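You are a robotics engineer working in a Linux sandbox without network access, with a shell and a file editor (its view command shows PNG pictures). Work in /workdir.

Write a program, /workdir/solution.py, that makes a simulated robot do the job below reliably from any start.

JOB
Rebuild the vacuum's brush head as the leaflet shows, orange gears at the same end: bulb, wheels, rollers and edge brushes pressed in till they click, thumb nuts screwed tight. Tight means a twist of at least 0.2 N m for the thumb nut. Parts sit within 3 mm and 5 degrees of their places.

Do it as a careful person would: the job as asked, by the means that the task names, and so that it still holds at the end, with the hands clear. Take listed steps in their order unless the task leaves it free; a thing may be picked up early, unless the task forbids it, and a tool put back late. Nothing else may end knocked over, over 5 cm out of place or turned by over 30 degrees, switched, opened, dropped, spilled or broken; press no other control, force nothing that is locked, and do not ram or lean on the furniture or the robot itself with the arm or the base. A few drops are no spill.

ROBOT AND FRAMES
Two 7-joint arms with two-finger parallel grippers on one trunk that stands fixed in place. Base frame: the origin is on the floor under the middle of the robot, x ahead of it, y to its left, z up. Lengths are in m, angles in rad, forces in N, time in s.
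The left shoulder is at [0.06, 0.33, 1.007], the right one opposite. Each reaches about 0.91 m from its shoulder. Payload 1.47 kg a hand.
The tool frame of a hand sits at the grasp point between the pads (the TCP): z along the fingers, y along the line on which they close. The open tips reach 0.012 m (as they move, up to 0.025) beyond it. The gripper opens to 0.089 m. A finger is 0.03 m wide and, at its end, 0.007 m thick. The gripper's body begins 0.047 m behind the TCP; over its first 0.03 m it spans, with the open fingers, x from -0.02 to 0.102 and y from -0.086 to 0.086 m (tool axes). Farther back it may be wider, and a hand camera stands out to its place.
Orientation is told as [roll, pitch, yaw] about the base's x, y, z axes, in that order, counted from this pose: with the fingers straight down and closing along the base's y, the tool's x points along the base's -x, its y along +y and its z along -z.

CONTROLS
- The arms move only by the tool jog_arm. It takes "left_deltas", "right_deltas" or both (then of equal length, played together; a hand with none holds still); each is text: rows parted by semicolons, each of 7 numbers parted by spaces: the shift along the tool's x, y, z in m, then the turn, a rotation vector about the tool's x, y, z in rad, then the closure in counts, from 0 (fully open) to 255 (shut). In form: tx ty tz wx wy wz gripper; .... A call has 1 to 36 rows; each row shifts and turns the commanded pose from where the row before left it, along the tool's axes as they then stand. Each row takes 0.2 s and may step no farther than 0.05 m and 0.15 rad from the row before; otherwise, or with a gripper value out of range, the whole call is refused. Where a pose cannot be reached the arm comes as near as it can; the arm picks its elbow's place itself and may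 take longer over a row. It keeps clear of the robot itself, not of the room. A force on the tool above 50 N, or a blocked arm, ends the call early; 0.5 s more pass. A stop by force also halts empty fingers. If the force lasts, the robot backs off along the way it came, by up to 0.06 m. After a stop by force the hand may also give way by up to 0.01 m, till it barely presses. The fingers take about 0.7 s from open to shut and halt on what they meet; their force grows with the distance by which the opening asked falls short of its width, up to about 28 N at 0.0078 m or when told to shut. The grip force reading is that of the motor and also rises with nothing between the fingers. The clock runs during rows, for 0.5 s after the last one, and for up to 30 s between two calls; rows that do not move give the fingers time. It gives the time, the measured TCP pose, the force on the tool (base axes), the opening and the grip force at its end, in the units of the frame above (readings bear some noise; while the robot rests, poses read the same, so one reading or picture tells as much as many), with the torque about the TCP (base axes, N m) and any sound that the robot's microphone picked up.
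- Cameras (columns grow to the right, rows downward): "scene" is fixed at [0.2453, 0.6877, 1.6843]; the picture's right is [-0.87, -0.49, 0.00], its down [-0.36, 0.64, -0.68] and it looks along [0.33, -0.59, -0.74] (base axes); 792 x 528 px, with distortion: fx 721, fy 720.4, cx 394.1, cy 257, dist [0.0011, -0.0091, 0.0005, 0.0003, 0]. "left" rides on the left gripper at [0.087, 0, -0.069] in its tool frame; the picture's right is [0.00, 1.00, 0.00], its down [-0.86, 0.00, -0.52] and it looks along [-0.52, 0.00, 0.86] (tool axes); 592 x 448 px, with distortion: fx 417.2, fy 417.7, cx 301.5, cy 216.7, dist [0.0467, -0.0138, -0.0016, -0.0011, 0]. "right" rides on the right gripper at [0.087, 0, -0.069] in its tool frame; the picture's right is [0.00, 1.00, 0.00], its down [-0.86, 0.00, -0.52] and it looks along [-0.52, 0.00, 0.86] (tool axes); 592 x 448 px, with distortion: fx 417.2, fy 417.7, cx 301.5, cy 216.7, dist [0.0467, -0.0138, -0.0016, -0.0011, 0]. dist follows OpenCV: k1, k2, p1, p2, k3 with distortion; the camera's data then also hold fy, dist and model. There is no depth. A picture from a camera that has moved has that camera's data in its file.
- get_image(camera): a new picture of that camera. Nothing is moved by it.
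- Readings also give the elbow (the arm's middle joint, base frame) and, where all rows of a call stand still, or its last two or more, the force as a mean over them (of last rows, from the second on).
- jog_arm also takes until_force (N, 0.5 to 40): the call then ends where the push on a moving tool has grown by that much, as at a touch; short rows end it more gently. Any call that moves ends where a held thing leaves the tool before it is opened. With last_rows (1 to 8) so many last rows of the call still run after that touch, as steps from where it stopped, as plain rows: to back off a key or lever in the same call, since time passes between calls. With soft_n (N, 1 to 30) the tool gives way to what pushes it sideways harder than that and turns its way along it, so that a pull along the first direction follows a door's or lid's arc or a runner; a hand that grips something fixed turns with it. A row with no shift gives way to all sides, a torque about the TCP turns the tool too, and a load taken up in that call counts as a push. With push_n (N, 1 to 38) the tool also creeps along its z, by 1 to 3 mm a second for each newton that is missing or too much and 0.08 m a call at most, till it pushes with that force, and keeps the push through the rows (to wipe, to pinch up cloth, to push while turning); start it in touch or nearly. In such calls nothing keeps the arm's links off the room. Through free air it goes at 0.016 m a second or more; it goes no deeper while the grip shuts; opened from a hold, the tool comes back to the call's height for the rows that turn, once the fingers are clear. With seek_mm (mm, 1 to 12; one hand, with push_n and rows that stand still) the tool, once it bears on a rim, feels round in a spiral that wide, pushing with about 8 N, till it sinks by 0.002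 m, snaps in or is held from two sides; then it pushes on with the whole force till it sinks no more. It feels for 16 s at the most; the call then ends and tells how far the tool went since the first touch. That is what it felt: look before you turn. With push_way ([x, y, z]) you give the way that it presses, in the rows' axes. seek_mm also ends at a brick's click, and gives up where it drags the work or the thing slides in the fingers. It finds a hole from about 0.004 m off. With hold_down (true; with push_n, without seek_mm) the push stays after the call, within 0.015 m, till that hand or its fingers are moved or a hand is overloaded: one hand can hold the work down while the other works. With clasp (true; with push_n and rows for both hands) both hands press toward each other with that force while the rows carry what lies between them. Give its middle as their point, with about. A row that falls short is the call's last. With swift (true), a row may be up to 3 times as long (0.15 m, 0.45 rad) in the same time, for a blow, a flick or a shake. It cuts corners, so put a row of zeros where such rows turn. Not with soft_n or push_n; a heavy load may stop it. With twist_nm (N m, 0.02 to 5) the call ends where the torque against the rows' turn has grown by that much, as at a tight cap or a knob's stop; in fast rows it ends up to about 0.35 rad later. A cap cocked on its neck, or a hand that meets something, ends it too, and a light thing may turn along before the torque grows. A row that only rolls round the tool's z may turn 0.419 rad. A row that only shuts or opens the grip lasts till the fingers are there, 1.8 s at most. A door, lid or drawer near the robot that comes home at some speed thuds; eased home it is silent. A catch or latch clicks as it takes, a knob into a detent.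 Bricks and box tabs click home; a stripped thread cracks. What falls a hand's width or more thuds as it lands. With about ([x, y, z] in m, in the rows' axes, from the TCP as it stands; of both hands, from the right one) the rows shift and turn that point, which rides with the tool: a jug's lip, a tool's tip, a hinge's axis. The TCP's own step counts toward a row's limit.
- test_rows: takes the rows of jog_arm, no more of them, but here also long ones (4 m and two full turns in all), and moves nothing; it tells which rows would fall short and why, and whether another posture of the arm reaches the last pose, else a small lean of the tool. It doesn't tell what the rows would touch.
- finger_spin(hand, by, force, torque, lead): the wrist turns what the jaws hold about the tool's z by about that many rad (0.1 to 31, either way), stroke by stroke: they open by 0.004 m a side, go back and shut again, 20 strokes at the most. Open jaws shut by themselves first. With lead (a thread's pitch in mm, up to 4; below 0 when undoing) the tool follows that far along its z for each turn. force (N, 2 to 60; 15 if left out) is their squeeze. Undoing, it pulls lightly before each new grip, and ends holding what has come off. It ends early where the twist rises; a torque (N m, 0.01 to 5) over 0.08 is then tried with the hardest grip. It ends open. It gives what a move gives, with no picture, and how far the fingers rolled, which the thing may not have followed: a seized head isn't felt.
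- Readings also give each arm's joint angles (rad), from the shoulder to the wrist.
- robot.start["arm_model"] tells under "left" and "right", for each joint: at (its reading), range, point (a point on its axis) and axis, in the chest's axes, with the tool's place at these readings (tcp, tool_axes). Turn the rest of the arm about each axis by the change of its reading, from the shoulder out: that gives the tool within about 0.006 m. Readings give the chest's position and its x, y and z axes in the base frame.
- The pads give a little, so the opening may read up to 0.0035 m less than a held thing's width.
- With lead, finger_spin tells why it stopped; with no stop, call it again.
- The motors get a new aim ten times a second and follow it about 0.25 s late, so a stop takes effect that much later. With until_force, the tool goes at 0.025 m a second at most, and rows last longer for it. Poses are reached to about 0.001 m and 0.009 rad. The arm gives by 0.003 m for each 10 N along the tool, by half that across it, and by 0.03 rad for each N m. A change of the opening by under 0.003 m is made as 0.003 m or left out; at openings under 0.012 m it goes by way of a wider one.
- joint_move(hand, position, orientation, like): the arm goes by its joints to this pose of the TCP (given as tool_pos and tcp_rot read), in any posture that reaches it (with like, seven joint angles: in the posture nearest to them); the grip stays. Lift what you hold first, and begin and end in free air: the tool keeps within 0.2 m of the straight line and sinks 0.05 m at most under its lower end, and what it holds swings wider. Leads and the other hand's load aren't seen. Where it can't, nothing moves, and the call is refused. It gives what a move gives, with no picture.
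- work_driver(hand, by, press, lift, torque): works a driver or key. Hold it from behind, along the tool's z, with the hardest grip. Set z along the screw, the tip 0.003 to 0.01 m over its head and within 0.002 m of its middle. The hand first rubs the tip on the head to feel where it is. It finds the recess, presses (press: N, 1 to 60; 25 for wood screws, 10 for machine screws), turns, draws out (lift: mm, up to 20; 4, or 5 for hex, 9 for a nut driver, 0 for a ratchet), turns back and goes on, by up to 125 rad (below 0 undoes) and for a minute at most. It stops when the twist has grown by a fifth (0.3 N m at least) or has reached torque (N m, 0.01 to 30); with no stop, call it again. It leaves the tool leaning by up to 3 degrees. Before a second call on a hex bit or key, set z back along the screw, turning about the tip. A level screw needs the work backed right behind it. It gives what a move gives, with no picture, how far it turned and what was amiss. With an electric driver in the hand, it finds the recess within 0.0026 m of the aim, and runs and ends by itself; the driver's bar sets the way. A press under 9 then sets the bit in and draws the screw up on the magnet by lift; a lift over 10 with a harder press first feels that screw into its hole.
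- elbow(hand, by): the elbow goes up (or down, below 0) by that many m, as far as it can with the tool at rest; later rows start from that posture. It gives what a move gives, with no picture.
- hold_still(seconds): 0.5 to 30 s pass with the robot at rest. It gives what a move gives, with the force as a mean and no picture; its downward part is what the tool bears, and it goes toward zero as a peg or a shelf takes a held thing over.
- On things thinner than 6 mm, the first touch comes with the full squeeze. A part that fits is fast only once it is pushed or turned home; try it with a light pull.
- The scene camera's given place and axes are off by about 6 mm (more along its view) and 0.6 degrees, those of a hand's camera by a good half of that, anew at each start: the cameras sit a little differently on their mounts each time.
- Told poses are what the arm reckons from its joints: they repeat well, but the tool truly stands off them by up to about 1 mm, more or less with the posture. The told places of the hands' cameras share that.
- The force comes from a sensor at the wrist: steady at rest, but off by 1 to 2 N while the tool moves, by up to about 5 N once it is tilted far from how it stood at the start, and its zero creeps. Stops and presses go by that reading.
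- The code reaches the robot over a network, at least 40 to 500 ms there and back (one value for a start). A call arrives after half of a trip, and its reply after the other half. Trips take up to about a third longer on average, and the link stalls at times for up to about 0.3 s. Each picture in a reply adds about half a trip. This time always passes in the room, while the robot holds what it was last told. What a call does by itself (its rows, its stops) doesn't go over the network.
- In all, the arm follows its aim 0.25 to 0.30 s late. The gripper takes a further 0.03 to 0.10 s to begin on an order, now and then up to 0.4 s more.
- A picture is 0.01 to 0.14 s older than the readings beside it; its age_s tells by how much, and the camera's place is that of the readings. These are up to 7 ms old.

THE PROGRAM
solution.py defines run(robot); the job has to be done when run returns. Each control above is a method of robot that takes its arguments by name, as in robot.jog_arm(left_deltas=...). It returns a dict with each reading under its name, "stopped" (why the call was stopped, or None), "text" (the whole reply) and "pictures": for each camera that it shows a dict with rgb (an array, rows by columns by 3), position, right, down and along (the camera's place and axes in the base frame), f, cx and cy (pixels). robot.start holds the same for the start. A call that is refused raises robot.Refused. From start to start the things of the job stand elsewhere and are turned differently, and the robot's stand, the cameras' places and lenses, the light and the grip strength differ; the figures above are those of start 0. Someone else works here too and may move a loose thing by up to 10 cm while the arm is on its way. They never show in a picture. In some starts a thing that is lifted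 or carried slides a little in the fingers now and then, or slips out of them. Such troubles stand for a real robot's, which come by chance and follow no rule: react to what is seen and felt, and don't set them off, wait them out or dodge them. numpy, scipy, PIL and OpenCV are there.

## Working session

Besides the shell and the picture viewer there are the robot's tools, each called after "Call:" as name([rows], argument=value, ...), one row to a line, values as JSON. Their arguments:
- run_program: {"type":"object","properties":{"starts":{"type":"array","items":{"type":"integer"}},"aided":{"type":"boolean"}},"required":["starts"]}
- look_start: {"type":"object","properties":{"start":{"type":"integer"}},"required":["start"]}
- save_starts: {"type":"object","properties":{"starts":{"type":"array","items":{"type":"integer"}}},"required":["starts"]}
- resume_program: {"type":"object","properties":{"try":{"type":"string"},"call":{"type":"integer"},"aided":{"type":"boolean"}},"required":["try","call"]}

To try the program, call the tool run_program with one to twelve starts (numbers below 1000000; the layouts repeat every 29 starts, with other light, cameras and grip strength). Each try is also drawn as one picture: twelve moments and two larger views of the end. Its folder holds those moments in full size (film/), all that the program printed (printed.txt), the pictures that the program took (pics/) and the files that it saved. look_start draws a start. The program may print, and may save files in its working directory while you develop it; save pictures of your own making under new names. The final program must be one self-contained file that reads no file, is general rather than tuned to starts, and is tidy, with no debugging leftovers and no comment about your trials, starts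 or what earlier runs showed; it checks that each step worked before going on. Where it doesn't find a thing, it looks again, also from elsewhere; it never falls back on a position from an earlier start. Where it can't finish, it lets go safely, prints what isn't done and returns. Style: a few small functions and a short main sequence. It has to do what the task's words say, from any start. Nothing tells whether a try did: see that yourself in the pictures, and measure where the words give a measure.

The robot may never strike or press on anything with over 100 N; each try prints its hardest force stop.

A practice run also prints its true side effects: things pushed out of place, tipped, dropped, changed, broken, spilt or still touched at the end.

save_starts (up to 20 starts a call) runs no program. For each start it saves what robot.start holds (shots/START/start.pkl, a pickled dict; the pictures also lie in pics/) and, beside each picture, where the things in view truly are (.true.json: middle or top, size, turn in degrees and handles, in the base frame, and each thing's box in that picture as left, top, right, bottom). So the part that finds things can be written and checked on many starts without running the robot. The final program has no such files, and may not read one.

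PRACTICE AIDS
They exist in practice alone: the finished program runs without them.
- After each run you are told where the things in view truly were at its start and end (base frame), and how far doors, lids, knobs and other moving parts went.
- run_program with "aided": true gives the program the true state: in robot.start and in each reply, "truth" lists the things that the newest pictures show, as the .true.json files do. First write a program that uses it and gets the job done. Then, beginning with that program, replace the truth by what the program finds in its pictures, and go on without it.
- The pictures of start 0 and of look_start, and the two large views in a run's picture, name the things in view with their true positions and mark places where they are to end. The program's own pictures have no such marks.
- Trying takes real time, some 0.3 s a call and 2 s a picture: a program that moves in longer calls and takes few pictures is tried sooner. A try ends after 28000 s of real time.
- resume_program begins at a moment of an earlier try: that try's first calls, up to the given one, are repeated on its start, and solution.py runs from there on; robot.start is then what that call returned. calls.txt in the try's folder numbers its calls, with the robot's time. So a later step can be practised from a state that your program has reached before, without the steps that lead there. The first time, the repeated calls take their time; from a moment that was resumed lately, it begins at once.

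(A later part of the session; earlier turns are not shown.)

```bash
cd /workdir; ls; wc -l src/*; cat dev/build.sh; cat src/a_geom.py src/b_things.py
```

```text
dev
pics
runs
shots
solution.py
src
start0
view
  214 src/a_geom.py
  121 src/b_things.py
  198 src/c_view.py
  136 src/d_arm.py
  212 src/e_bench.py
  101 src/f_drag.py
  285 src/g_parts.py
 1267 total
#!/bin/bash
# build.sh [extra files...]: dev build of solution.py with call logging;  build.sh final: the plain one
cd /workdir
if [ "$1" = final ]; then cat src/*.py > solution.py; else cat src/*.py dev/tr.py "$@" dev/logwrap.py > solution.py; fi
python3 -c "import ast;ast.parse(open('/workdir/solution.py').read())" && wc -l solution.py
import functools
import itertools
from collections import namedtuple

import cv2
import numpy as np
from scipy import ndimage
from scipy.spatial.transform import Rotation

MM = 1e-3
TABLE = 0.75                                 # height of the table top
DOWN = np.diag([-1.0, 1.0, -1.0, 1.0])       # a hand with its fingers straight down
X, Y, Z = range(3)


class Trouble(Exception):
    """A step did not work out."""


# ---------------------------------------------------------------- poses (4 x 4, metres)

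def shift(x=0.0, y=0.0, z=0.0):
    pose = np.eye(4)
    pose[:3, 3] = x, y, z
    return pose


def turn(x=0.0, y=0.0, z=0.0):
    pose = np.eye(4)
    pose[:3, :3] = cv2.Rodrigues(np.array([x, y, z], float))[0]
    return pose


def at(x=0.0, y=0.0, z=0.0, yaw=0.0):
    """A pose from millimetres and degrees."""
    return shift(x * MM, y * MM, z * MM) @ turn(z=np.radians(yaw))


def nudge(pose, step):
    """A pose shifted, and turned about its own origin, along the axes that it is given in."""
    return shift(*pose[:3, 3] + step[:3]) @ turn(*step[3:]) @ shift(*-pose[:3, 3]) @ pose


def steps(pose):
    return np.r_[pose[:3, 3], Rotation.from_matrix(pose[:3, :3]).as_rotvec()]


def inv(pose):
    return np.linalg.inv(pose)


def carry(pose, points):
    return np.asarray(points) @ pose[:3, :3].T + pose[:3, 3]


def yaw_of(pose):
    return np.arctan2(pose[1, 0], pose[0, 0])


def raised(pose, by):
    return shift(z=by) @ pose


def apart(a, b):
    """The distance and the angle between two poses."""
    return np.linalg.norm(steps(inv(a) @ b).reshape(2, 3), axis=1)


def wrap(angle):
    return (angle + np.pi) % (2 * np.pi) - np.pi


def unit(vectors):
    return vectors / np.maximum(np.linalg.norm(vectors, axis=-1, keepdims=True), 1e-12)


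# ---------------------------------------------------------------- shapes (given in mm)

def box(x, y, z):
    """A box from three ranges; a single number means that far to either side."""
    return [("box", np.array([(-r, r) if np.isscalar(r) else sorted(r) for r in (x, y, z)]).T * MM)]


def rod(axis, span, radius, centre=(0, 0, 0), rims=True):
    span = (-span, span) if np.isscalar(span) else span
    middle = np.array(centre, float)
    middle[axis] = np.mean(span)
    return [("rod", (axis, middle * MM, radius * MM, np.ptp(span) / 2 * MM, rims))]


def ball(centre, radius):
    return [("ball", (np.array(centre) * MM, radius * MM))]


def pocket(x, y, half_x, half_y, z, wall):
    """Four walls round an opening."""
    return [solid for s in (-1, 1) for solid in
            box((x + s * half_x, x + s * (half_x + wall)), (y - half_y - wall, y + half_y + wall), z)
            + box((x - half_x, x + half_x), (y + s * half_y, y + s * (half_y + wall)), z)]


def forks(x, y, apart, half_y, notch, z):
    """Two notched plates for an axle; z is their foot, the notch's floor and their top."""
    return [solid for px in (x - apart, x + apart) for solid in
            box((px - 1.5, px + 1.5), (y - half_y, y + half_y), z[:2])
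            + box((px - 1.5, px + 1.5), (y - half_y, y - notch), z[1:])
            + box((px - 1.5, px + 1.5), (y + notch, y + half_y), z[1:])]


def spread(length, pitch):
    count = max(int(length / pitch + 0.637), 1)
    return (np.arange(count) + 0.5) / count


class Shape:
    """Boxes, rods and balls: gives points on their outlines and tells what they hide."""

    def __init__(self, solids, pitch=2.0):
        self.pitch = pitch * MM
        self.boxes = np.array([s for kind, s in solids if kind == "box"]).reshape(-1, 2, 3)
        self.rods = [s for kind, s in solids if kind == "rod"]
        self.balls = [s for kind, s in solids if kind == "ball"]
        edges = [np.zeros((0, 6))] + [self.box_edges(*b) for b in self.boxes]
        self.edges = np.vstack(edges + [self.rod_rims(*r[:4]) for r in self.rods if r[4]])
        self.skin = np.unique(np.vstack([self.outline(eye)[:, :3] for eye in np.r_[np.eye(3), 1 - np.eye(3), [[1, 1, -1]]]]), axis=0)
        self.radius = np.linalg.norm(self.skin, axis=1).max()

    def box_edges(self, low, high):
        edges = []
        for axis, a, b in itertools.product(range(3), (low, high), (low, high)):
            along = low[axis] + spread(high[axis] - low[axis], self.pitch) * (high[axis] - low[axis])
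            edge = np.zeros((len(along), 6))
            edge[:, axis], edge[:, axis + 3] = along, 1
            edge[:, (axis + 1) % 3], edge[:, (axis + 2) % 3] = a[(axis + 1) % 3], b[(axis + 2) % 3]
            sides = np.delete(np.eye(3), axis, 0) * 0.05 * MM
            filled = sum(self.holds(edge[:, :3] + s @ sides) * 1 for s in np.array([[1, 1], [1, -1], [-1, 1], [-1, -1]]))
            edges.append(edge[filled % 2 == 1])         # seams within a flat face don't show
        return np.vstack(edges)

    def holds(self, points):
        return ((points[:, None] > self.boxes[:, 0]) & (points[:, None] < self.boxes[:, 1])).all(2).any(1)

    def circle(self, middle, radius, u, v):
        angle = 2 * np.pi * spread(max(2 * np.pi * radius, 8 * self.pitch), self.pitch)[:, None]
        return np.c_[middle + radius * (np.cos(angle) * u + np.sin(angle) * v), np.cos(angle) * v - np.sin(angle) * u]

    def rod_rims(self, axis, middle, radius, half):
        along, u, v = np.roll(np.eye(3), -axis, 0)
        return np.vstack([self.circle(middle + s * half * along, radius, u, v) for s in (-1, 1)])

    def outline(self, eye):
        """Rows of point and tangent on all edges, with the silhouettes seen from eye."""
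        lines = [self.edges]
        for axis, middle, radius, half, _ in self.rods:
            along = np.eye(3)[axis]
            out = (eye - middle) * (1 - along)
            cos = min(radius / max(np.linalg.norm(out), 1e-9), 1)
            line = middle + (2 * spread(2 * half, self.pitch)[:, None] - 1) * half * along
            for side in (-1, 1):
                normal = cos * unit(out) + side * np.sqrt(1 - cos ** 2) * np.cross(along, unit(out))
                lines.append(np.c_[line + radius * normal, np.tile(along, (len(line), 1))])
        for middle, radius in self.balls:
            sight = unit(eye - middle)
            u = unit(np.cross(sight, [0.6, 0.8, 0]))
            lines.append(self.circle(middle, radius, u, np.cross(sight, u)))
        return np.vstack(lines)

    def distance(self, points):
        """How far each point is from the shape (below 0 inside)."""
        beyond = [np.maximum(self.boxes[:, 0] - points[:, None], points[:, None] - self.boxes[:, 1])]
        for axis, middle, radius, half, _ in self.rods:
            out = np.linalg.norm(np.delete(points - middle, axis, 1), axis=1) - radius
            beyond.append(np.c_[out, np.abs(points - middle)[:, axis] - half, out * 0 - 1][:, None])
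        for middle, radius in self.balls:
            beyond.append(np.c_[np.linalg.norm(points - middle, axis=1) - radius, -np.ones((len(points), 2))][:, None])
        beyond = np.hstack(beyond)
        return (np.linalg.norm(np.maximum(beyond, 0), axis=2) + np.minimum(beyond.max(2), 0)).min(1)

    def hides(self, points, eye):
        """Which of the points lie behind the shape, seen from eye."""
        skin, ray = 0.1 * MM, eye - points + 1e-9

        def slab(low, high, start, way):
            a, b = (low - start) / way, (high - start) / way
            return np.minimum(a, b), np.maximum(a, b)

        def round_span(start, way, radius):
            a, b = (way * way).sum(1), (start * way).sum(1)
            gap = b * b - a * ((start * start).sum(1) - radius ** 2)
            root = np.sqrt(np.abs(gap)) * np.sign(gap)
            return (-b - root) / a, (-b + root) / a

        enter, leave = slab(self.boxes[:, 0] + skin, self.boxes[:, 1] - skin, points[:, None], ray[:, None])
        hidden = (np.maximum(enter.max(2), 0) < np.minimum(leave.min(2), 1)).any(1)
        for axis, middle, radius, half, _ in self.rods:
            across, start = 1 - np.eye(3)[axis], points - middle
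            a, b = round_span(start * across, ray * across, radius - skin)
            c, d = slab(skin - half, half - skin, start[:, axis], ray[:, axis])
            hidden |= np.maximum(np.maximum(a, c), 0) < np.minimum(np.minimum(b, d), 1)
        for middle, radius in self.balls:
            a, b = round_span(points - middle, ray, radius - skin)
            hidden |= np.maximum(a, 0) < b
        return hidden


def gap(shape, pose, things):
    """The least distance from a shape to any of the things, told up to 2 cm."""
    least = 0.02
    for thing in things:
        relative = inv(pose) @ thing.pose
        for solid, points in (shape, carry(relative, thing.shape.skin)), (thing.shape, carry(inv(relative), shape.skin)):
            near = ((points > solid.skin.min(0) - least) & (points < solid.skin.max(0) + least)).all(1)
            least = solid.distance(points[near]).min(initial=least)
    return least


# ---------------------------------------------------------------- the things of the job
# Millimetres. In the shell, x runs to the gears' end, y to the rear wheels and z up.

def mirrored(half):
    return half(-1) + half(1)


def tray(half_x, half_y):
    return box(half_x, half_y, (0, 4)) + pocket(0, 0, half_x - 3, half_y - 3, (4, 11.3), 3)


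SHELL = (box(140, 95, (0, 4.2)) + box(140, (92, 95), (4, 44)) + pocket(-50, 30, 30.8, 1.6, (4, 15), 2.6)
         + pocket(50, 26, 36.3, 19.3, (4, 18), 2.6) + box((13.7, 86.3), (6.7, 45.3), (4, 8)) + rod(Z, (4, 13.6), 8.9, (0, -69, 0))
         + forks(102, -1.1, 7.5, 7.7, 3.25, (4, 22, 31.6))
         + mirrored(lambda s: box((s * 137, s * 140), 95, (4, 44)) + box((s * 46.4, s * 140), (-95, -92), (4, 44))
                    + box((s * 46.4, s * 55), (-87.8, -84.8), (4, 44)) + box((s * 52.2, s * 55), (-95, -84.8), (4, 44))
                    + box((s * 140, s * 144), 93, (6, 19.6)) + pocket(s * 119, -33, 7, 14, (4, 20), 2.6)
                    + forks(s * 115, 67, 9.5, 7.7, 3.25, (4, 39.4, 48.3))
                    + rod(Z, (4, 44), 7.2, (s * 50, 73, 0)) + rod(Z, (44, 59), 3.1, (s * 50, 73, 0))))
DRIVE_TRAY = (tray(125, 165) + pocket(72.5, 10, 30.6, 1.4, (4, 12.4), 2.8) + pocket(47.5, 62, 52, 2, (4, 12.4), 2.8)
              + pocket(38.5, 128.5, 35.3, 18.7, (4, 12.4), 2.8) + rod(Z, (4, 11.4), 8.9, (-17.5, 0, 0))
              + forks(-22.5, -64.6, 7.5, 7.5, 3.2, (4, 20.5, 26.4))
              + mirrored(lambda s: pocket(65 + s * 27.5, -55, 6.5, 13.5, (4, 12.4), 2.8)
                         + forks(40 + s * 37.5, -124.6, 9.4, 7.6, 3.2, (4, 26.2, 32.6))
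                         + box((-93, -77), (s * 114.3, s * 117.3), (4, 24))))
SOLE_TRAY = (tray(152.5, 165) + pocket(0, -72, 61.2, 2.7, (4, 12.2), 2.4)
             + mirrored(lambda s: forks(s * 105, -80, 14.3, 6, 2.8, (4, 13.7, 18.9))
                        + box((s * 76, s * 84), (-25, 141), (4, 12))))
PLATE = (box(140.2, (-95.2, -54.9), (0, 3)) + box(140.2, (-11.1, 41.2), (0, 3)) + box(97.2, (41, 69.8), (0, 3))
         + box(97.2, (76.3, 95.2), (0, 3)) + box(46.8, (41, 95.2), (0, 3)) + pocket(0, 3, 60.8, 2.7, (3, 13), 2.9)
         + mirrored(lambda s: box((s * 110.9, s * 140.2), (-95.2, 41.2), (0, 3)) + box((s * 53.2, s * 97.2), (41, 95.2), (0, 3))
                    + pocket(s * 127, -33.1, 7.1, 15.6, (3, 12.2), 2.9) + forks(s * 75, -75, 14.5, 6.4, 2.8, (3, 10.4, 16.6))))
BOARD = box(30, 1, 18.7) + box(3.5, 3, (-1, 5)) + mirrored(lambda s: box((s * 15, s * 25), 2.8, (-5, 6)))
BULB = rod(Z, (1, 8.8), 7.2, rims=False) + ball((0, 0, 8.8), 7.2) + ball((0, 0, 1), 7.2) + rod(Z, (-16, -5), 5)
IDLER = rod(X, 5.2, 15.1) + rod(X, 11.8, 2.4)
BLOCK = box(6.1, 13.1, (-20, 10.2)) + mirrored(lambda s: box(6.1, (s * 4.8, s * 13.1), (10.2, 20)))
MOTOR = rod(X, (-35, -27.3), 18.3) + rod(X, (-27.3, 34.6), 18.1) + rod(X, (34.6, 45.4), 2) + rod(X, (45.4, 56), 9.6)
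LENS = box(51.2, 1.6, 20)
ROLL = rod(X, (-108, 97.5), 16.2) + rod(X, (97.5, 108.7), 17) + rod(X, 123.5, 3.7)
WHEEL = rod(X, 6.6, 22.4) + rod(X, 7, 12.8) + rod(X, 12.8, 2.5)
NUT = rod(Z, 6, 13) + rod(Z, (5.9, 6.05), 2.6)
ROLLER = rod(X, 11.9, 8.2) + rod(X, 17.8, 1.8, rims=False)
SQUEEGEE = box(59.8, 2, 10.5)
BRUSH = box(5.7, 14.7, (-9.3, 6.3)) + box(3.8, 12.6, (6.3, 9.7))

# Each thing's main colour, as the logarithms of red and of blue over green.
HUES = {"shell": (-0.23, -0.28), "drive tray": (-0.12, 0.17), "sole tray": (0.21, -0.31), "circuit board": (-0.42, -0.33),
        "bulb": (0.06, -0.05), "idler gear": (0.1, -0.14), "bearing block": (0.1, -0.14), "motor": (0.15, -0.2),
        "lens": (0.3, -0.7), "brush roll": (0.36, -0.44), "rear wheel": (0.06, -0.03), "sole plate": (0.11, -0.11),
        "thumb nut": (0.14, -0.16), "front roller": (-0.33, 0.33), "squeegee": (0.94, -0.28), "edge brush": (0.6, -0.68)}


class Frame:
    """A pose that rides on another frame, or stands by itself."""

    def __init__(self, base=None, local=np.eye(4)):
        self.base, self.local = base, local

    @property
    def ground(self):
        return np.eye(4) if self.base is None else self.base.pose

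    @property
    def pose(self):
        return self.ground @ self.local

    def put(self, pose, base):
        self.base = base
        self.local = inv(self.ground) @ pose

    def rides_on(self, frame):
        return self is frame or (self.base is not None and self.base.rides_on(frame))


class Thing(Frame):
    """A frame with a shape, the turns about z that leave it the same, and the attitudes in which it may rest."""

    def __init__(self, name, solids, base, local=np.eye(4), turns=(0,), rests=()):
        super().__init__(base, local)
        self.name, self.shape, self.turns, self.rests = name, Shape(solids), turns, [turn(), *rests]
        self.loose = False
        self.sure = 0.5 if len(turns) > 2 else 0.37        # the support from which it counts as seen


# The fingers close along the part's y, turned by yaw, on that width, with their tips at that height over the spot.
Grip = namedtuple("Grip", "yaw width tips spot", defaults=[(0, 0, 0)])


class Part(Thing):
    """A thing with its seat and the ways to hold it. A loose one is not in a holder or a seat."""

    def __init__(self, name, solids, base, local, seat, grips, turns=(0, 180), rests=(), loose=False, clicks=False):
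        super().__init__(name, solids, base, local, turns, rests)
        self.seat, self.grips, self.loose, self.clicks = seat, grips, loose, clicks


def parts_in_order(shell, drive, sole):
    """The parts in the order of the leaflet's steps."""
    both, any_turn = (1, -1), range(0, 360, 20)
    plate = Part("sole plate", PLATE, sole, at(0, 58, 12.3), Frame(shell, at(z=44)), [Grip(0, 11.2, 1.5, (0, 3, 3))], [0], loose=True)
    return [
        Part("circuit board", BOARD, drive, at(72.5, 10, 23), Frame(shell, at(-50, 30, 23)), [Grip(0, 6, -2)], [0]),
        Part("bulb", BULB, drive, at(-17.5, 0, 20.2), Frame(shell, at(0, -69, 20.2)), [Grip(0, 14.2, -2)], any_turn, clicks=True),
        Part("idler gear", IDLER, drive, at(-22.5, -64.6, 23), Frame(shell, at(102, -1.1, 27.5)), [Grip(0, 30, -5)]),
        *[Part("bearing block", BLOCK, drive, at(65 + s * 27.5, -55, 24.1), Frame(shell, at(s * 119, -33, 24.2)),
               [Grip(0, 26.2, 3), Grip(90, 12.2, 11.8)]) for s in both],
        Part("motor", MOTOR, drive, at(38.5, 128.5, 22), Frame(shell, at(50, 26, 26)), [Grip(0, 36.2, -5.5)], [0]),
        Part("lens", LENS, drive, at(47.5, 62, 24.1), Frame(shell, at(0, -90, 24.2)), [Grip(0, 3.2, 4)]),
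        Part("brush roll", ROLL, drive, at(-85, 0, 27.8, 90), Frame(shell, at(0, -33, 39)), [Grip(0, 34.5, -6)], [0]),
        *[Part("rear wheel", WHEEL, drive, at(40 + s * 37.5, -124.6, 28.9), Frame(shell, at(s * 115, 67, 42.5)),
               [Grip(90, 13.6, 10)], clicks=True) for s in both],
        plate,
        *[Part("thumb nut", NUT, sole, at(z=10.2), Frame(shell, at(s * 50, 73, 54.5)), [Grip(0, 26, -3.5)], any_turn, loose=True)
          for s in both],
        *[Part("front roller", ROLLER, sole, at(s * 105, -80, 15.8), Frame(plate, at(s * 75, -75, 12.2)),
               [Grip(0, 16.4, -4)], clicks=True) for s in both],
        Part("squeegee", SQUEEGEE, sole, at(0, -72, 14.3), Frame(plate, at(0, 3, 13.5)), [Grip(0, 4, 1.5)]),
        *[Part("edge brush", BRUSH, sole, at(z=13.3), Frame(plate, at(s * 127, -33.1, 12.3)),
               [Grip(0, 29.4, 1), Grip(90, 11.4, 1), Grip(0, 29.4, 0, (0, 0, 3))], rests=[turn(y=np.pi / 2)], loose=True, clicks=True) for s in both]]
```

```bash
cd /workdir; cat src/c_view.py src/d_arm.py
```

```text
# ---------------------------------------------------------------- pictures and model fitting

MOUNT = np.array([[0, -0.856, -0.517, 0.0867],       # a hand's camera in its tool frame
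                  [1, 0, 0, 0],
                  [0, -0.517, 0.856, -0.0692],
                  [0, 0, 0, 1.0]])


def tip_reach(opening):
    """How far the finger tips stand beyond the TCP."""
    return np.interp(opening, [0, 0.02, 0.04, 0.06, 0.075, 0.089], [0.025, 0.0249, 0.0237, 0.0209, 0.0173, 0.012])


@functools.cache
def hand_shape(opening_mm, grown=0):
    """The fingers, the gripper with its camera and the wrist, in the tool frame."""
    inner, tip = opening_mm / 2 - grown, tip_reach(opening_mm * MM) / MM + grown
    sections = [(10, 7, 0, 3), (13, 7, 3, 6), (15.5, 7, 6, 38), (12, 14, 9.5, 38), (16, 17, 38, 80), (9, 30, 50, 58), (9, 50, 58, 80)]
    fingers = mirrored(lambda s: [solid for wide, thick, start, end in sections for solid in
                                  box(wide + grown, (s * inner, s * (inner + thick + 2 * grown)), (tip - end, tip - start))])
    body = box((-20, 50), 86, (-77, -47)) + box((50, 102), 50, (-95, -47)) + rod(Z, (-250, -77), 48)
    return Shape(fingers) if grown else Shape(fingers + body, pitch=3)


class View:
    """A picture with its camera's lens and pose, and the hand that is in the way."""

    def __init__(self, picture, mount, tool, opening):
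        self.focal = np.array([picture["f"], picture.get("fy", picture["f"])])
        self.centre = np.array([picture["cx"], picture["cy"]])
        self.dist = np.array(picture.get("dist", np.zeros(5)), float)
        self.mount, self.tool, self.fingers = mount, tool, hand_shape(round(opening / MM), grown=1)
        tones = np.log(cv2.GaussianBlur(picture["rgb"].astype(np.float32), (0, 0), 0.8) + 12)
        grey = tones.mean(2, keepdims=True)
        self.tones = np.dstack([grey, cv2.GaussianBlur(tones - grey, (0, 0), 0.7) * 1.3])
        dx, dy = (cv2.Sobel(self.tones, cv2.CV_32F, *order, scale=1 / 8) for order in ((1, 0), (0, 1)))
        strength = (dx * dx + dy * dy).sum(2, keepdims=True) + 0.04 ** 2
        self.grain = np.dstack([(dx * dx - dy * dy).sum(2), 2 * (dx * dy).sum(2)]) / strength
        self.hues, self.gates = (tones - tones[..., 1:2])[..., ::2], {}

    def gate(self, thing):
        """Where the picture has a thing's colour, or is right next to it (0 to 1)."""
        if thing.name not in self.gates:
            hue = np.float32(HUES[thing.name])
            off = np.linalg.norm(self.hues - hue, axis=2) / (0.13 + 0.2 * np.linalg.norm(hue))
            fringe = 2 + int((0.004 if thing.name == "edge brush" else 0.001) / self.pixel_size(thing.pose[:3, 3]))
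            self.gates[thing.name] = cv2.dilate((2 - off).clip(0, 1), np.ones((2 * fringe + 1,) * 2))
        return self.gates[thing.name]

    @property
    def camera(self):
        return self.tool @ self.mount.local

    def pixels(self, points):
        x, y, z = carry(inv(self.camera), points).T
        x, y = (np.array([x, y]) / np.maximum(z, 1e-3)).clip(-1.2, 1.2)
        (k1, k2, p1, p2, k3), r = self.dist, x * x + y * y
        radial = 1 + r * (k1 + r * (k2 + r * k3))
        return self.centre + self.focal * np.c_[x * radial + 2 * p1 * x * y + p2 * (r + 2 * x * x),
                                                y * radial + 2 * p2 * x * y + p1 * (r + 2 * y * y)]

    def pixel_size(self, point):
        return np.linalg.norm(point - self.camera[:3, 3], axis=-1) / self.focal[0]

    def outline(self, thing, scene, spacing=3, framed=True):
        """Points so many pixels apart on what is in sight of a thing's outline (in its own frame), with their normals in the picture."""
        pose = thing.pose
        lines = thing.shape.outline((inv(pose) @ self.camera)[:3, 3])
        lines = lines[np.arange(0, len(lines), max(spacing * self.pixel_size(pose[:3, 3]) / thing.shape.pitch, 1)).astype(int)]
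        points = carry(pose, lines[:, :3])
        pixels = self.pixels(points)
        way = self.pixels(carry(pose, lines[:, :3] + lines[:, 3:] * MM)) - pixels
        keep = np.linalg.norm(way, axis=1) * self.pixel_size(points) > 0.3 * MM
        screens = [(other.shape, other.pose) for other in scene]
        if framed:
            keep &= ((pixels > 4) & (pixels < np.array(self.tones.shape[1::-1]) - 5)).all(1)
            screens.append((self.fingers, self.tool))
        for shape, place in screens:
            back = inv(place)
            keep[keep] = ~shape.hides(carry(back, points[keep]), (back @ self.camera)[:3, 3])
        return lines[keep, :3], unit(way[keep, ::-1] * [1, -1])

    def edge_field(self, things, grid, cell):
        """For eight directions, how much the picture shows an edge of these things' colours at each point of a grid."""
        gate = np.max([self.gate(thing) for thing in things], axis=0)[..., None]
        grain = cv2.GaussianBlur(self.grain * gate, (0, 0), max(0.5 * cell / self.pixel_size(grid.mean((0, 1, 2))), 0.5))
        grain = np.array([sample(grain, self.pixels(layer.reshape(-1, 3)).reshape(*layer.shape[:2], 2)) for layer in grid])
        return np.array([np.rint(grain @ np.float32([40 * np.cos(way), 40 * np.sin(way)])) for way in np.arange(8) * np.pi / 4], np.int16)

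    def nearest_edges(self, thing, pixels, normals, reach):
        """The offset to the likeliest edge along each normal, and how clear that edge is (0 to 1)."""
        offsets = np.arange(-reach - 0.5, reach + 0.6, 0.5)

        def tones(out, aside):
            return sample(self.tones, (pixels + aside * normals[:, ::-1] * [1, -1])[:, None] + (offsets + out)[:, None] * normals[:, None])

        contrast = np.linalg.norm(sum(tones(0.7, aside) - tones(-0.7, aside) for aside in (-1.5, 0, 1.5)), axis=2) / 4.2
        before, middle, after = contrast[:, :-2], contrast[:, 1:-1], contrast[:, 2:]
        clear = (middle >= before) * (middle > after) * middle ** 2 / (middle ** 2 + 0.05 ** 2)
        clear *= sample(self.gate(thing), pixels[:, None] + offsets[1:-1, None] * normals[:, None])
        best = np.arange(len(pixels)), (clear * np.exp(-(offsets[1:-1] / reach) ** 2)).argmax(1)
        bend = np.maximum(2 * middle - before - after, 1e-9)[best]
        return offsets[1:-1][best[1]] + (0.25 * (after - before)[best] / bend).clip(-0.5, 0.5), clear[best]


def sample(image, pixels):
    return cv2.remap(image, pixels.astype(np.float32), None, cv2.INTER_LINEAR)


def doubled(normals):
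    """Directions at twice the angle, so that opposite ones are alike; a view's grain is told in this way."""
    return np.c_[normals[:, 0] ** 2 - normals[:, 1] ** 2, 2 * normals[:, 0] * normals[:, 1]]


def traces(views, shown, scene, **options):
    found = [(view, thing, *view.outline(thing, scene, **options)) for view in views for thing in shown]
    return [trace for trace in found if len(trace[2])]


def support(view, shown, scene, strict=True):
    """How well a picture's edges bear out the outlines of these things: near 0 by chance, 1 at best.

    If strict, the direction in which they do so least counts most, so that one long edge is not enough.
    """
    found, sought = np.zeros((2, 2)), 2.5 * np.eye(2)
    for _, thing, points, normals in traces([view], shown, scene):
        pixels = view.pixels(carry(thing.pose, points))[None]
        votes = (sample(view.grain, pixels)[0] * doubled(normals)).sum(1) * sample(view.gate(thing), pixels)[0]
        found, sought = found + normals.T * votes @ normals, sought + normals.T @ normals
    return np.sort(np.linalg.eigvals(np.linalg.solve(sought, found)).real) @ [0.7, 0.3] if strict else found.trace() / sought.trace()


def fit(views, shown, scene, free, reaches=(4, 3, 2.5, 2, 2)):
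    """Move the free frames till the shown things' outlines lie on the pictures' edges.

    free tells for each frame how far it may be off (in mm and degrees, along the axes of what it rides on).
    """
    stiffness = np.concatenate([np.array(slack) * np.repeat([MM, np.pi / 180], 3) + 1e-6 for slack in free.values()]) ** -2
    moved, outlines = np.zeros(len(stiffness)), traces(views, shown, scene)
    for reach in reaches:
        normal_matrix, pull = np.diag(stiffness), -stiffness * moved
        for view, thing, points, normals in outlines:
            points, camera = carry(thing.pose, points), view.camera
            offsets, clear = view.nearest_edges(thing, view.pixels(points), normals, reach)
            local = carry(inv(camera), points)
            push = np.c_[normals, -(normals * local[:, :2]).sum(1) / local[:, 2]] * view.focal[0] / local[:, 2:] @ camera[:3, :3].T
            slopes = []
            for frame in free:
                sign, axes, pose = (-1, view.tool, camera) if frame is view.mount else (thing.rides_on(frame), frame.ground, frame.pose)
                slopes += [sign * push @ axes[:3, :3], sign * np.cross(points - pose[:3, 3], push) @ axes[:3, :3]]
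            slopes, weights = np.hstack(slopes), 0.3 * clear / (1 + (offsets / (0.35 * reach)) ** 2) ** 2
            normal_matrix += slopes.T @ (slopes * weights[:, None])
            pull += slopes.T @ (weights * offsets)
        step = np.linalg.solve(normal_matrix, pull)
        moved += step
        for frame, part in zip(free, step.reshape(-1, 6)):
            frame.local = nudge(frame.local, part)


def search(views, frame, shown, poses, reach, cell, count, allowed=None):
    """The likeliest poses of a frame: each of these is slid through a grid of cells, by up to reach along the base's axes."""
    origin, start, outlines = poses[0][:3, 3], frame.local, []
    radius = max(np.linalg.norm((thing.pose - frame.pose)[:3, 3]) + thing.shape.radius for thing in shown)
    for pose in poses:
        frame.put(pose, frame.base)
        found = traces(views, shown, shown, spacing=radius / 11 / views[0].pixel_size(origin), framed=max(reach) < 0.03)
        outlines.append(np.vstack([np.zeros((0, 5))] + [
            np.c_[np.full(len(points), views.index(view)), np.rint(np.arctan2(*normals.T[::-1]) * 8 / np.pi) % 8,
                  np.rint((carry(thing.pose, points) - origin) / cell)[:, ::-1]] for view, thing, points, normals in found]).astype(int))
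    frame.local, slide = start, np.ceil(np.array(reach[::-1]) / cell).astype(int)
    low, high = (pick(np.vstack(outlines)[:, 2:], axis=0, initial=0) for pick in (np.min, np.max))

    def cells(first, last):
        return origin + cell * (np.indices(last - first + 1).transpose(1, 2, 3, 0) + first)[..., ::-1]

    fields = [view.edge_field(shown, cells(low - slide, high + slide), cell) for view in views]
    places, (deep, wide, long), peaks = cells(-slide, slide), 2 * slide + 1, []
    blank = np.zeros(places.shape[:3], np.int16) if allowed is None else np.int16(-5000) * ~allowed(places.reshape(-1, 3)).reshape(places.shape[:3])
    for pose, outline in zip(poses, outlines):
        score = blank.copy()
        for view, way, k, j, i in (outline - [0, 0, *low]).tolist():
            score += fields[view][way, k:k + deep, j:j + wide, i:i + long]
        for _ in range(3):
            peak = np.unravel_index(score.argmax(), score.shape)
            peaks.append((score[peak] / (len(outline) + 10), shift(*places[peak] - origin) @ pose))
            score[tuple(slice(max(index - 2, 0), index + 3) for index in peak)] = -5000
    likeliest = []
    for _, pose in sorted(peaks, key=lambda peak: -peak[0]):
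        if len(likeliest) < count and all(apart(pose, other) @ [1, 0.5 * radius] > 1.5 * cell for other in likeliest):
            likeliest.append(pose)
    return likeliest


def swept(pose, sweep, step, axis=(0, 0, 1)):
    """A pose turned by up to sweep either way, in steps."""
    return [nudge(pose, np.r_[0, 0, 0, angle * np.array(axis)]) for angle in np.linspace(-sweep, sweep, 2 * int(sweep / step + 0.99) + 1)]


# ---------------------------------------------------------------- arms

HOVER = TABLE + 0.145        # at this height of the TCP, a held part clears everything on the table


def hand_pose(point, yaw, lean=(0, 0)):
    """A hand turned by yaw (at pi its camera is on the far side), then leant by a level rotation vector."""
    return shift(*point) @ turn(*lean) @ turn(z=yaw) @ DOWN


def lean_of(pose):
    axis = np.cross([0, 0, -1.0], pose[:3, 2])
    return unit(axis)[:2] * np.arctan2(np.linalg.norm(axis), -pose[2, 2])


class Arm(Frame):
    """One arm with its gripper and camera; as a frame, it is the measured tool pose."""

    def __init__(self, robot, side):
        super().__init__()
        self.robot, self.side, self.sign = robot, side, 1 if side == "left" else -1
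        model, chest = robot.start["arm_model"][side], np.array(robot.start["chest position"])
        self.zero, self.limits = np.array(model["at"]), np.array(model["range"])
        self.pivots, self.axes = np.array(model["point"]) + chest, unit(np.array(model["axis"], float))
        self.zero_tool = shift(*(chest + model["tcp"])) @ turn(*Rotation.from_matrix(np.array(model["tool_axes"]).T).as_rotvec())
        self.shoulder = chest + [0.06, self.sign * 0.33, 0]
        self.mount = Frame(local=MOUNT)
        self.home = hand_pose([0.42, self.sign * 0.42, TABLE + 0.23], np.pi)
        self.closure = self.clicks = 0
        self.note(robot.start)
        self.aim = self.pose

    def note(self, reply):
        self.reply = reply
        self.clicks += "snap" in reply.get("heard", "")
        self.local = shift(*self.read("tool_pos")) @ turn(*Rotation.from_euler("xyz", self.read("tcp_rot")).as_rotvec()) @ DOWN

    def read(self, name):
        return self.reply[f"{self.side}_{name}"]

    def holds(self, width):
        return max(width - 0.005, 0.001) < self.read("gripper_width") < width + 0.004

    def bearing(self, pose):
        return np.arctan2(*(pose[:3, 3] - self.shoulder)[1::-1])

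    def heading(self, pose):
        """The hand's yaw, counted so that the wrist's stop is never crossed between two headings."""
        yaw = yaw_of(turn(*-lean_of(pose)) @ pose @ DOWN)
        return self.bearing(pose) + (yaw - self.bearing(pose)) % (2 * np.pi)

    def posture(self, pose):
        """The joint angles for a pose with the elbow up, or None where it is not within easy reach."""
        bearing = self.bearing(pose)
        angles = np.array([-self.sign * bearing, 0.6, 0, 1.5, 0, 0.9, self.sign * (self.heading(pose) - bearing - np.pi)])
        for _ in range(20):
            link, axes, pivots = np.eye(4), [], []
            for axis, pivot, angle in zip(self.axes, self.pivots, angles - self.zero):
                axes.append(link[:3, :3] @ axis)
                pivots.append(carry(link, pivot))
                link = link @ shift(*pivot) @ turn(*axis * angle) @ shift(*-pivot)
            tool = link @ self.zero_tool
            miss = np.r_[(pose - tool)[:3, 3], steps(pose @ inv(tool))[3:], -angles[2]]
            if np.abs(miss).max() < 1e-3:
                within = (angles > self.limits[:, 0] + 0.1).all() and (angles < self.limits[:, 1] - 0.1).all()
                return angles if within and angles[3] > 0.62 and abs(angles[6]) < 2.8 else None
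            slopes = np.vstack([np.cross(axes, tool[:3, 3] - pivots).T, np.transpose(axes), np.eye(7)[2]])
            step = np.linalg.solve(slopes.T @ slopes + 1e-4 * np.eye(7), slopes.T @ miss)
            angles += step / max(1, 2 * np.abs(step).max())
        return None

    def reaches(self, *poses):
        return all(self.posture(pose) is not None for pose in poses)

    def settle(self, pose):
        """Go through free air to a pose, taking the elbow-up posture."""
        self.note(self.robot.joint_move(hand=self.side, position=pose[:3, 3].tolist(), like=self.posture(pose).tolist(),
                                        orientation=Rotation.from_matrix((pose @ DOWN)[:3, :3]).as_euler("xyz").tolist()))
        self.aim = pose

    def between(self, start, goal, pace):
        a, b = (np.r_[pose[:3, 3], self.heading(pose), lean_of(pose)] for pose in (start, goal))
        size = max(np.linalg.norm((b - a)[:3]) / pace, (abs(b[3] - a[3]) + np.linalg.norm((b - a)[4:])) / 0.14)
        return [hand_pose(c[:3], c[3], c[4:]) for c in np.linspace(a, b, int(size + 1.999))[1:]]

    def jog(self, path, **options):
        rows = ";".join(" ".join(f"{x:.6f}" for x in steps(inv(a) @ b)) + f" {self.closure}" for a, b in zip(path, path[1:]))
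        self.note(self.robot.jog_arm(**{f"{self.side}_deltas": rows}, **options))
        self.aim = self.pose
        return not self.reply["stopped"] and not any("out of reach" in key for key in self.reply)

    def move(self, *goals, pace=0.045, opening=None, **options):
        """Go through these poses; tells whether the last one was reached without a stop."""
        if opening is not None:
            self.closure = round(255 * np.clip(1 - opening / 0.089, 0, 1))
        path = [self.aim]
        for goal in goals:
            path += self.between(path[-1], goal, pace)
        path += path * (len(path) == 1)
        if not all(self.jog(path[first:first + 37], **options) for first in range(0, len(path) - 1, 36)):
            return False
        if (apart(path[-1], self.pose) < [0.002, 0.02]).all():      # so small a miss is mostly chance
            self.aim = nudge(path[-1], 0.35 * np.r_[(self.pose - path[-1])[:3, 3], steps(self.pose @ inv(path[-1]))[3:]])
        return True

    def push(self, newtons, *path, **options):
        """Bear down with that force, on the way through these poses and for a moment at the last."""
        path = [self.pose, *path]
        self.jog(path + path[-1:] * 4, push_n=newtons, push_way=(self.pose[:3, :3].T @ [0, 0, -1]).tolist(), **options)

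    def ease(self):
        """Take the strain out of the arm after a push."""
        self.push(2, soft_n=1)

    def rise(self, by, pace=0.045):
        return self.move(raised(self.pose, by), pace=pace)

    def travel(self, goal, opening=None):
        """Go up, across and down to a pose."""
        free = self.move(*[raised(pose, max(HOVER - pose[2, 3], 0)) for pose in (self.pose, goal)], goal, opening=opening)
        if free and apart(self.pose, goal)[0] > 0.003:
            self.move(goal)
        if apart(self.pose, goal)[0] > 0.01:
            raise Trouble(f"the {self.side} arm was stopped on its way: {self.reply['stopped']}")

    def park(self):
        if apart(self.aim, self.home)[0] > 0.01:
            self.travel(self.home)
            if abs(self.read("joint angles")[2]) > 0.25:
                self.settle(self.home)

    def look(self):
        picture = self.robot.get_image(camera=self.side)["pictures"][self.side]
        return View(picture, self.mount, self.pose, self.read("gripper_width"))
```

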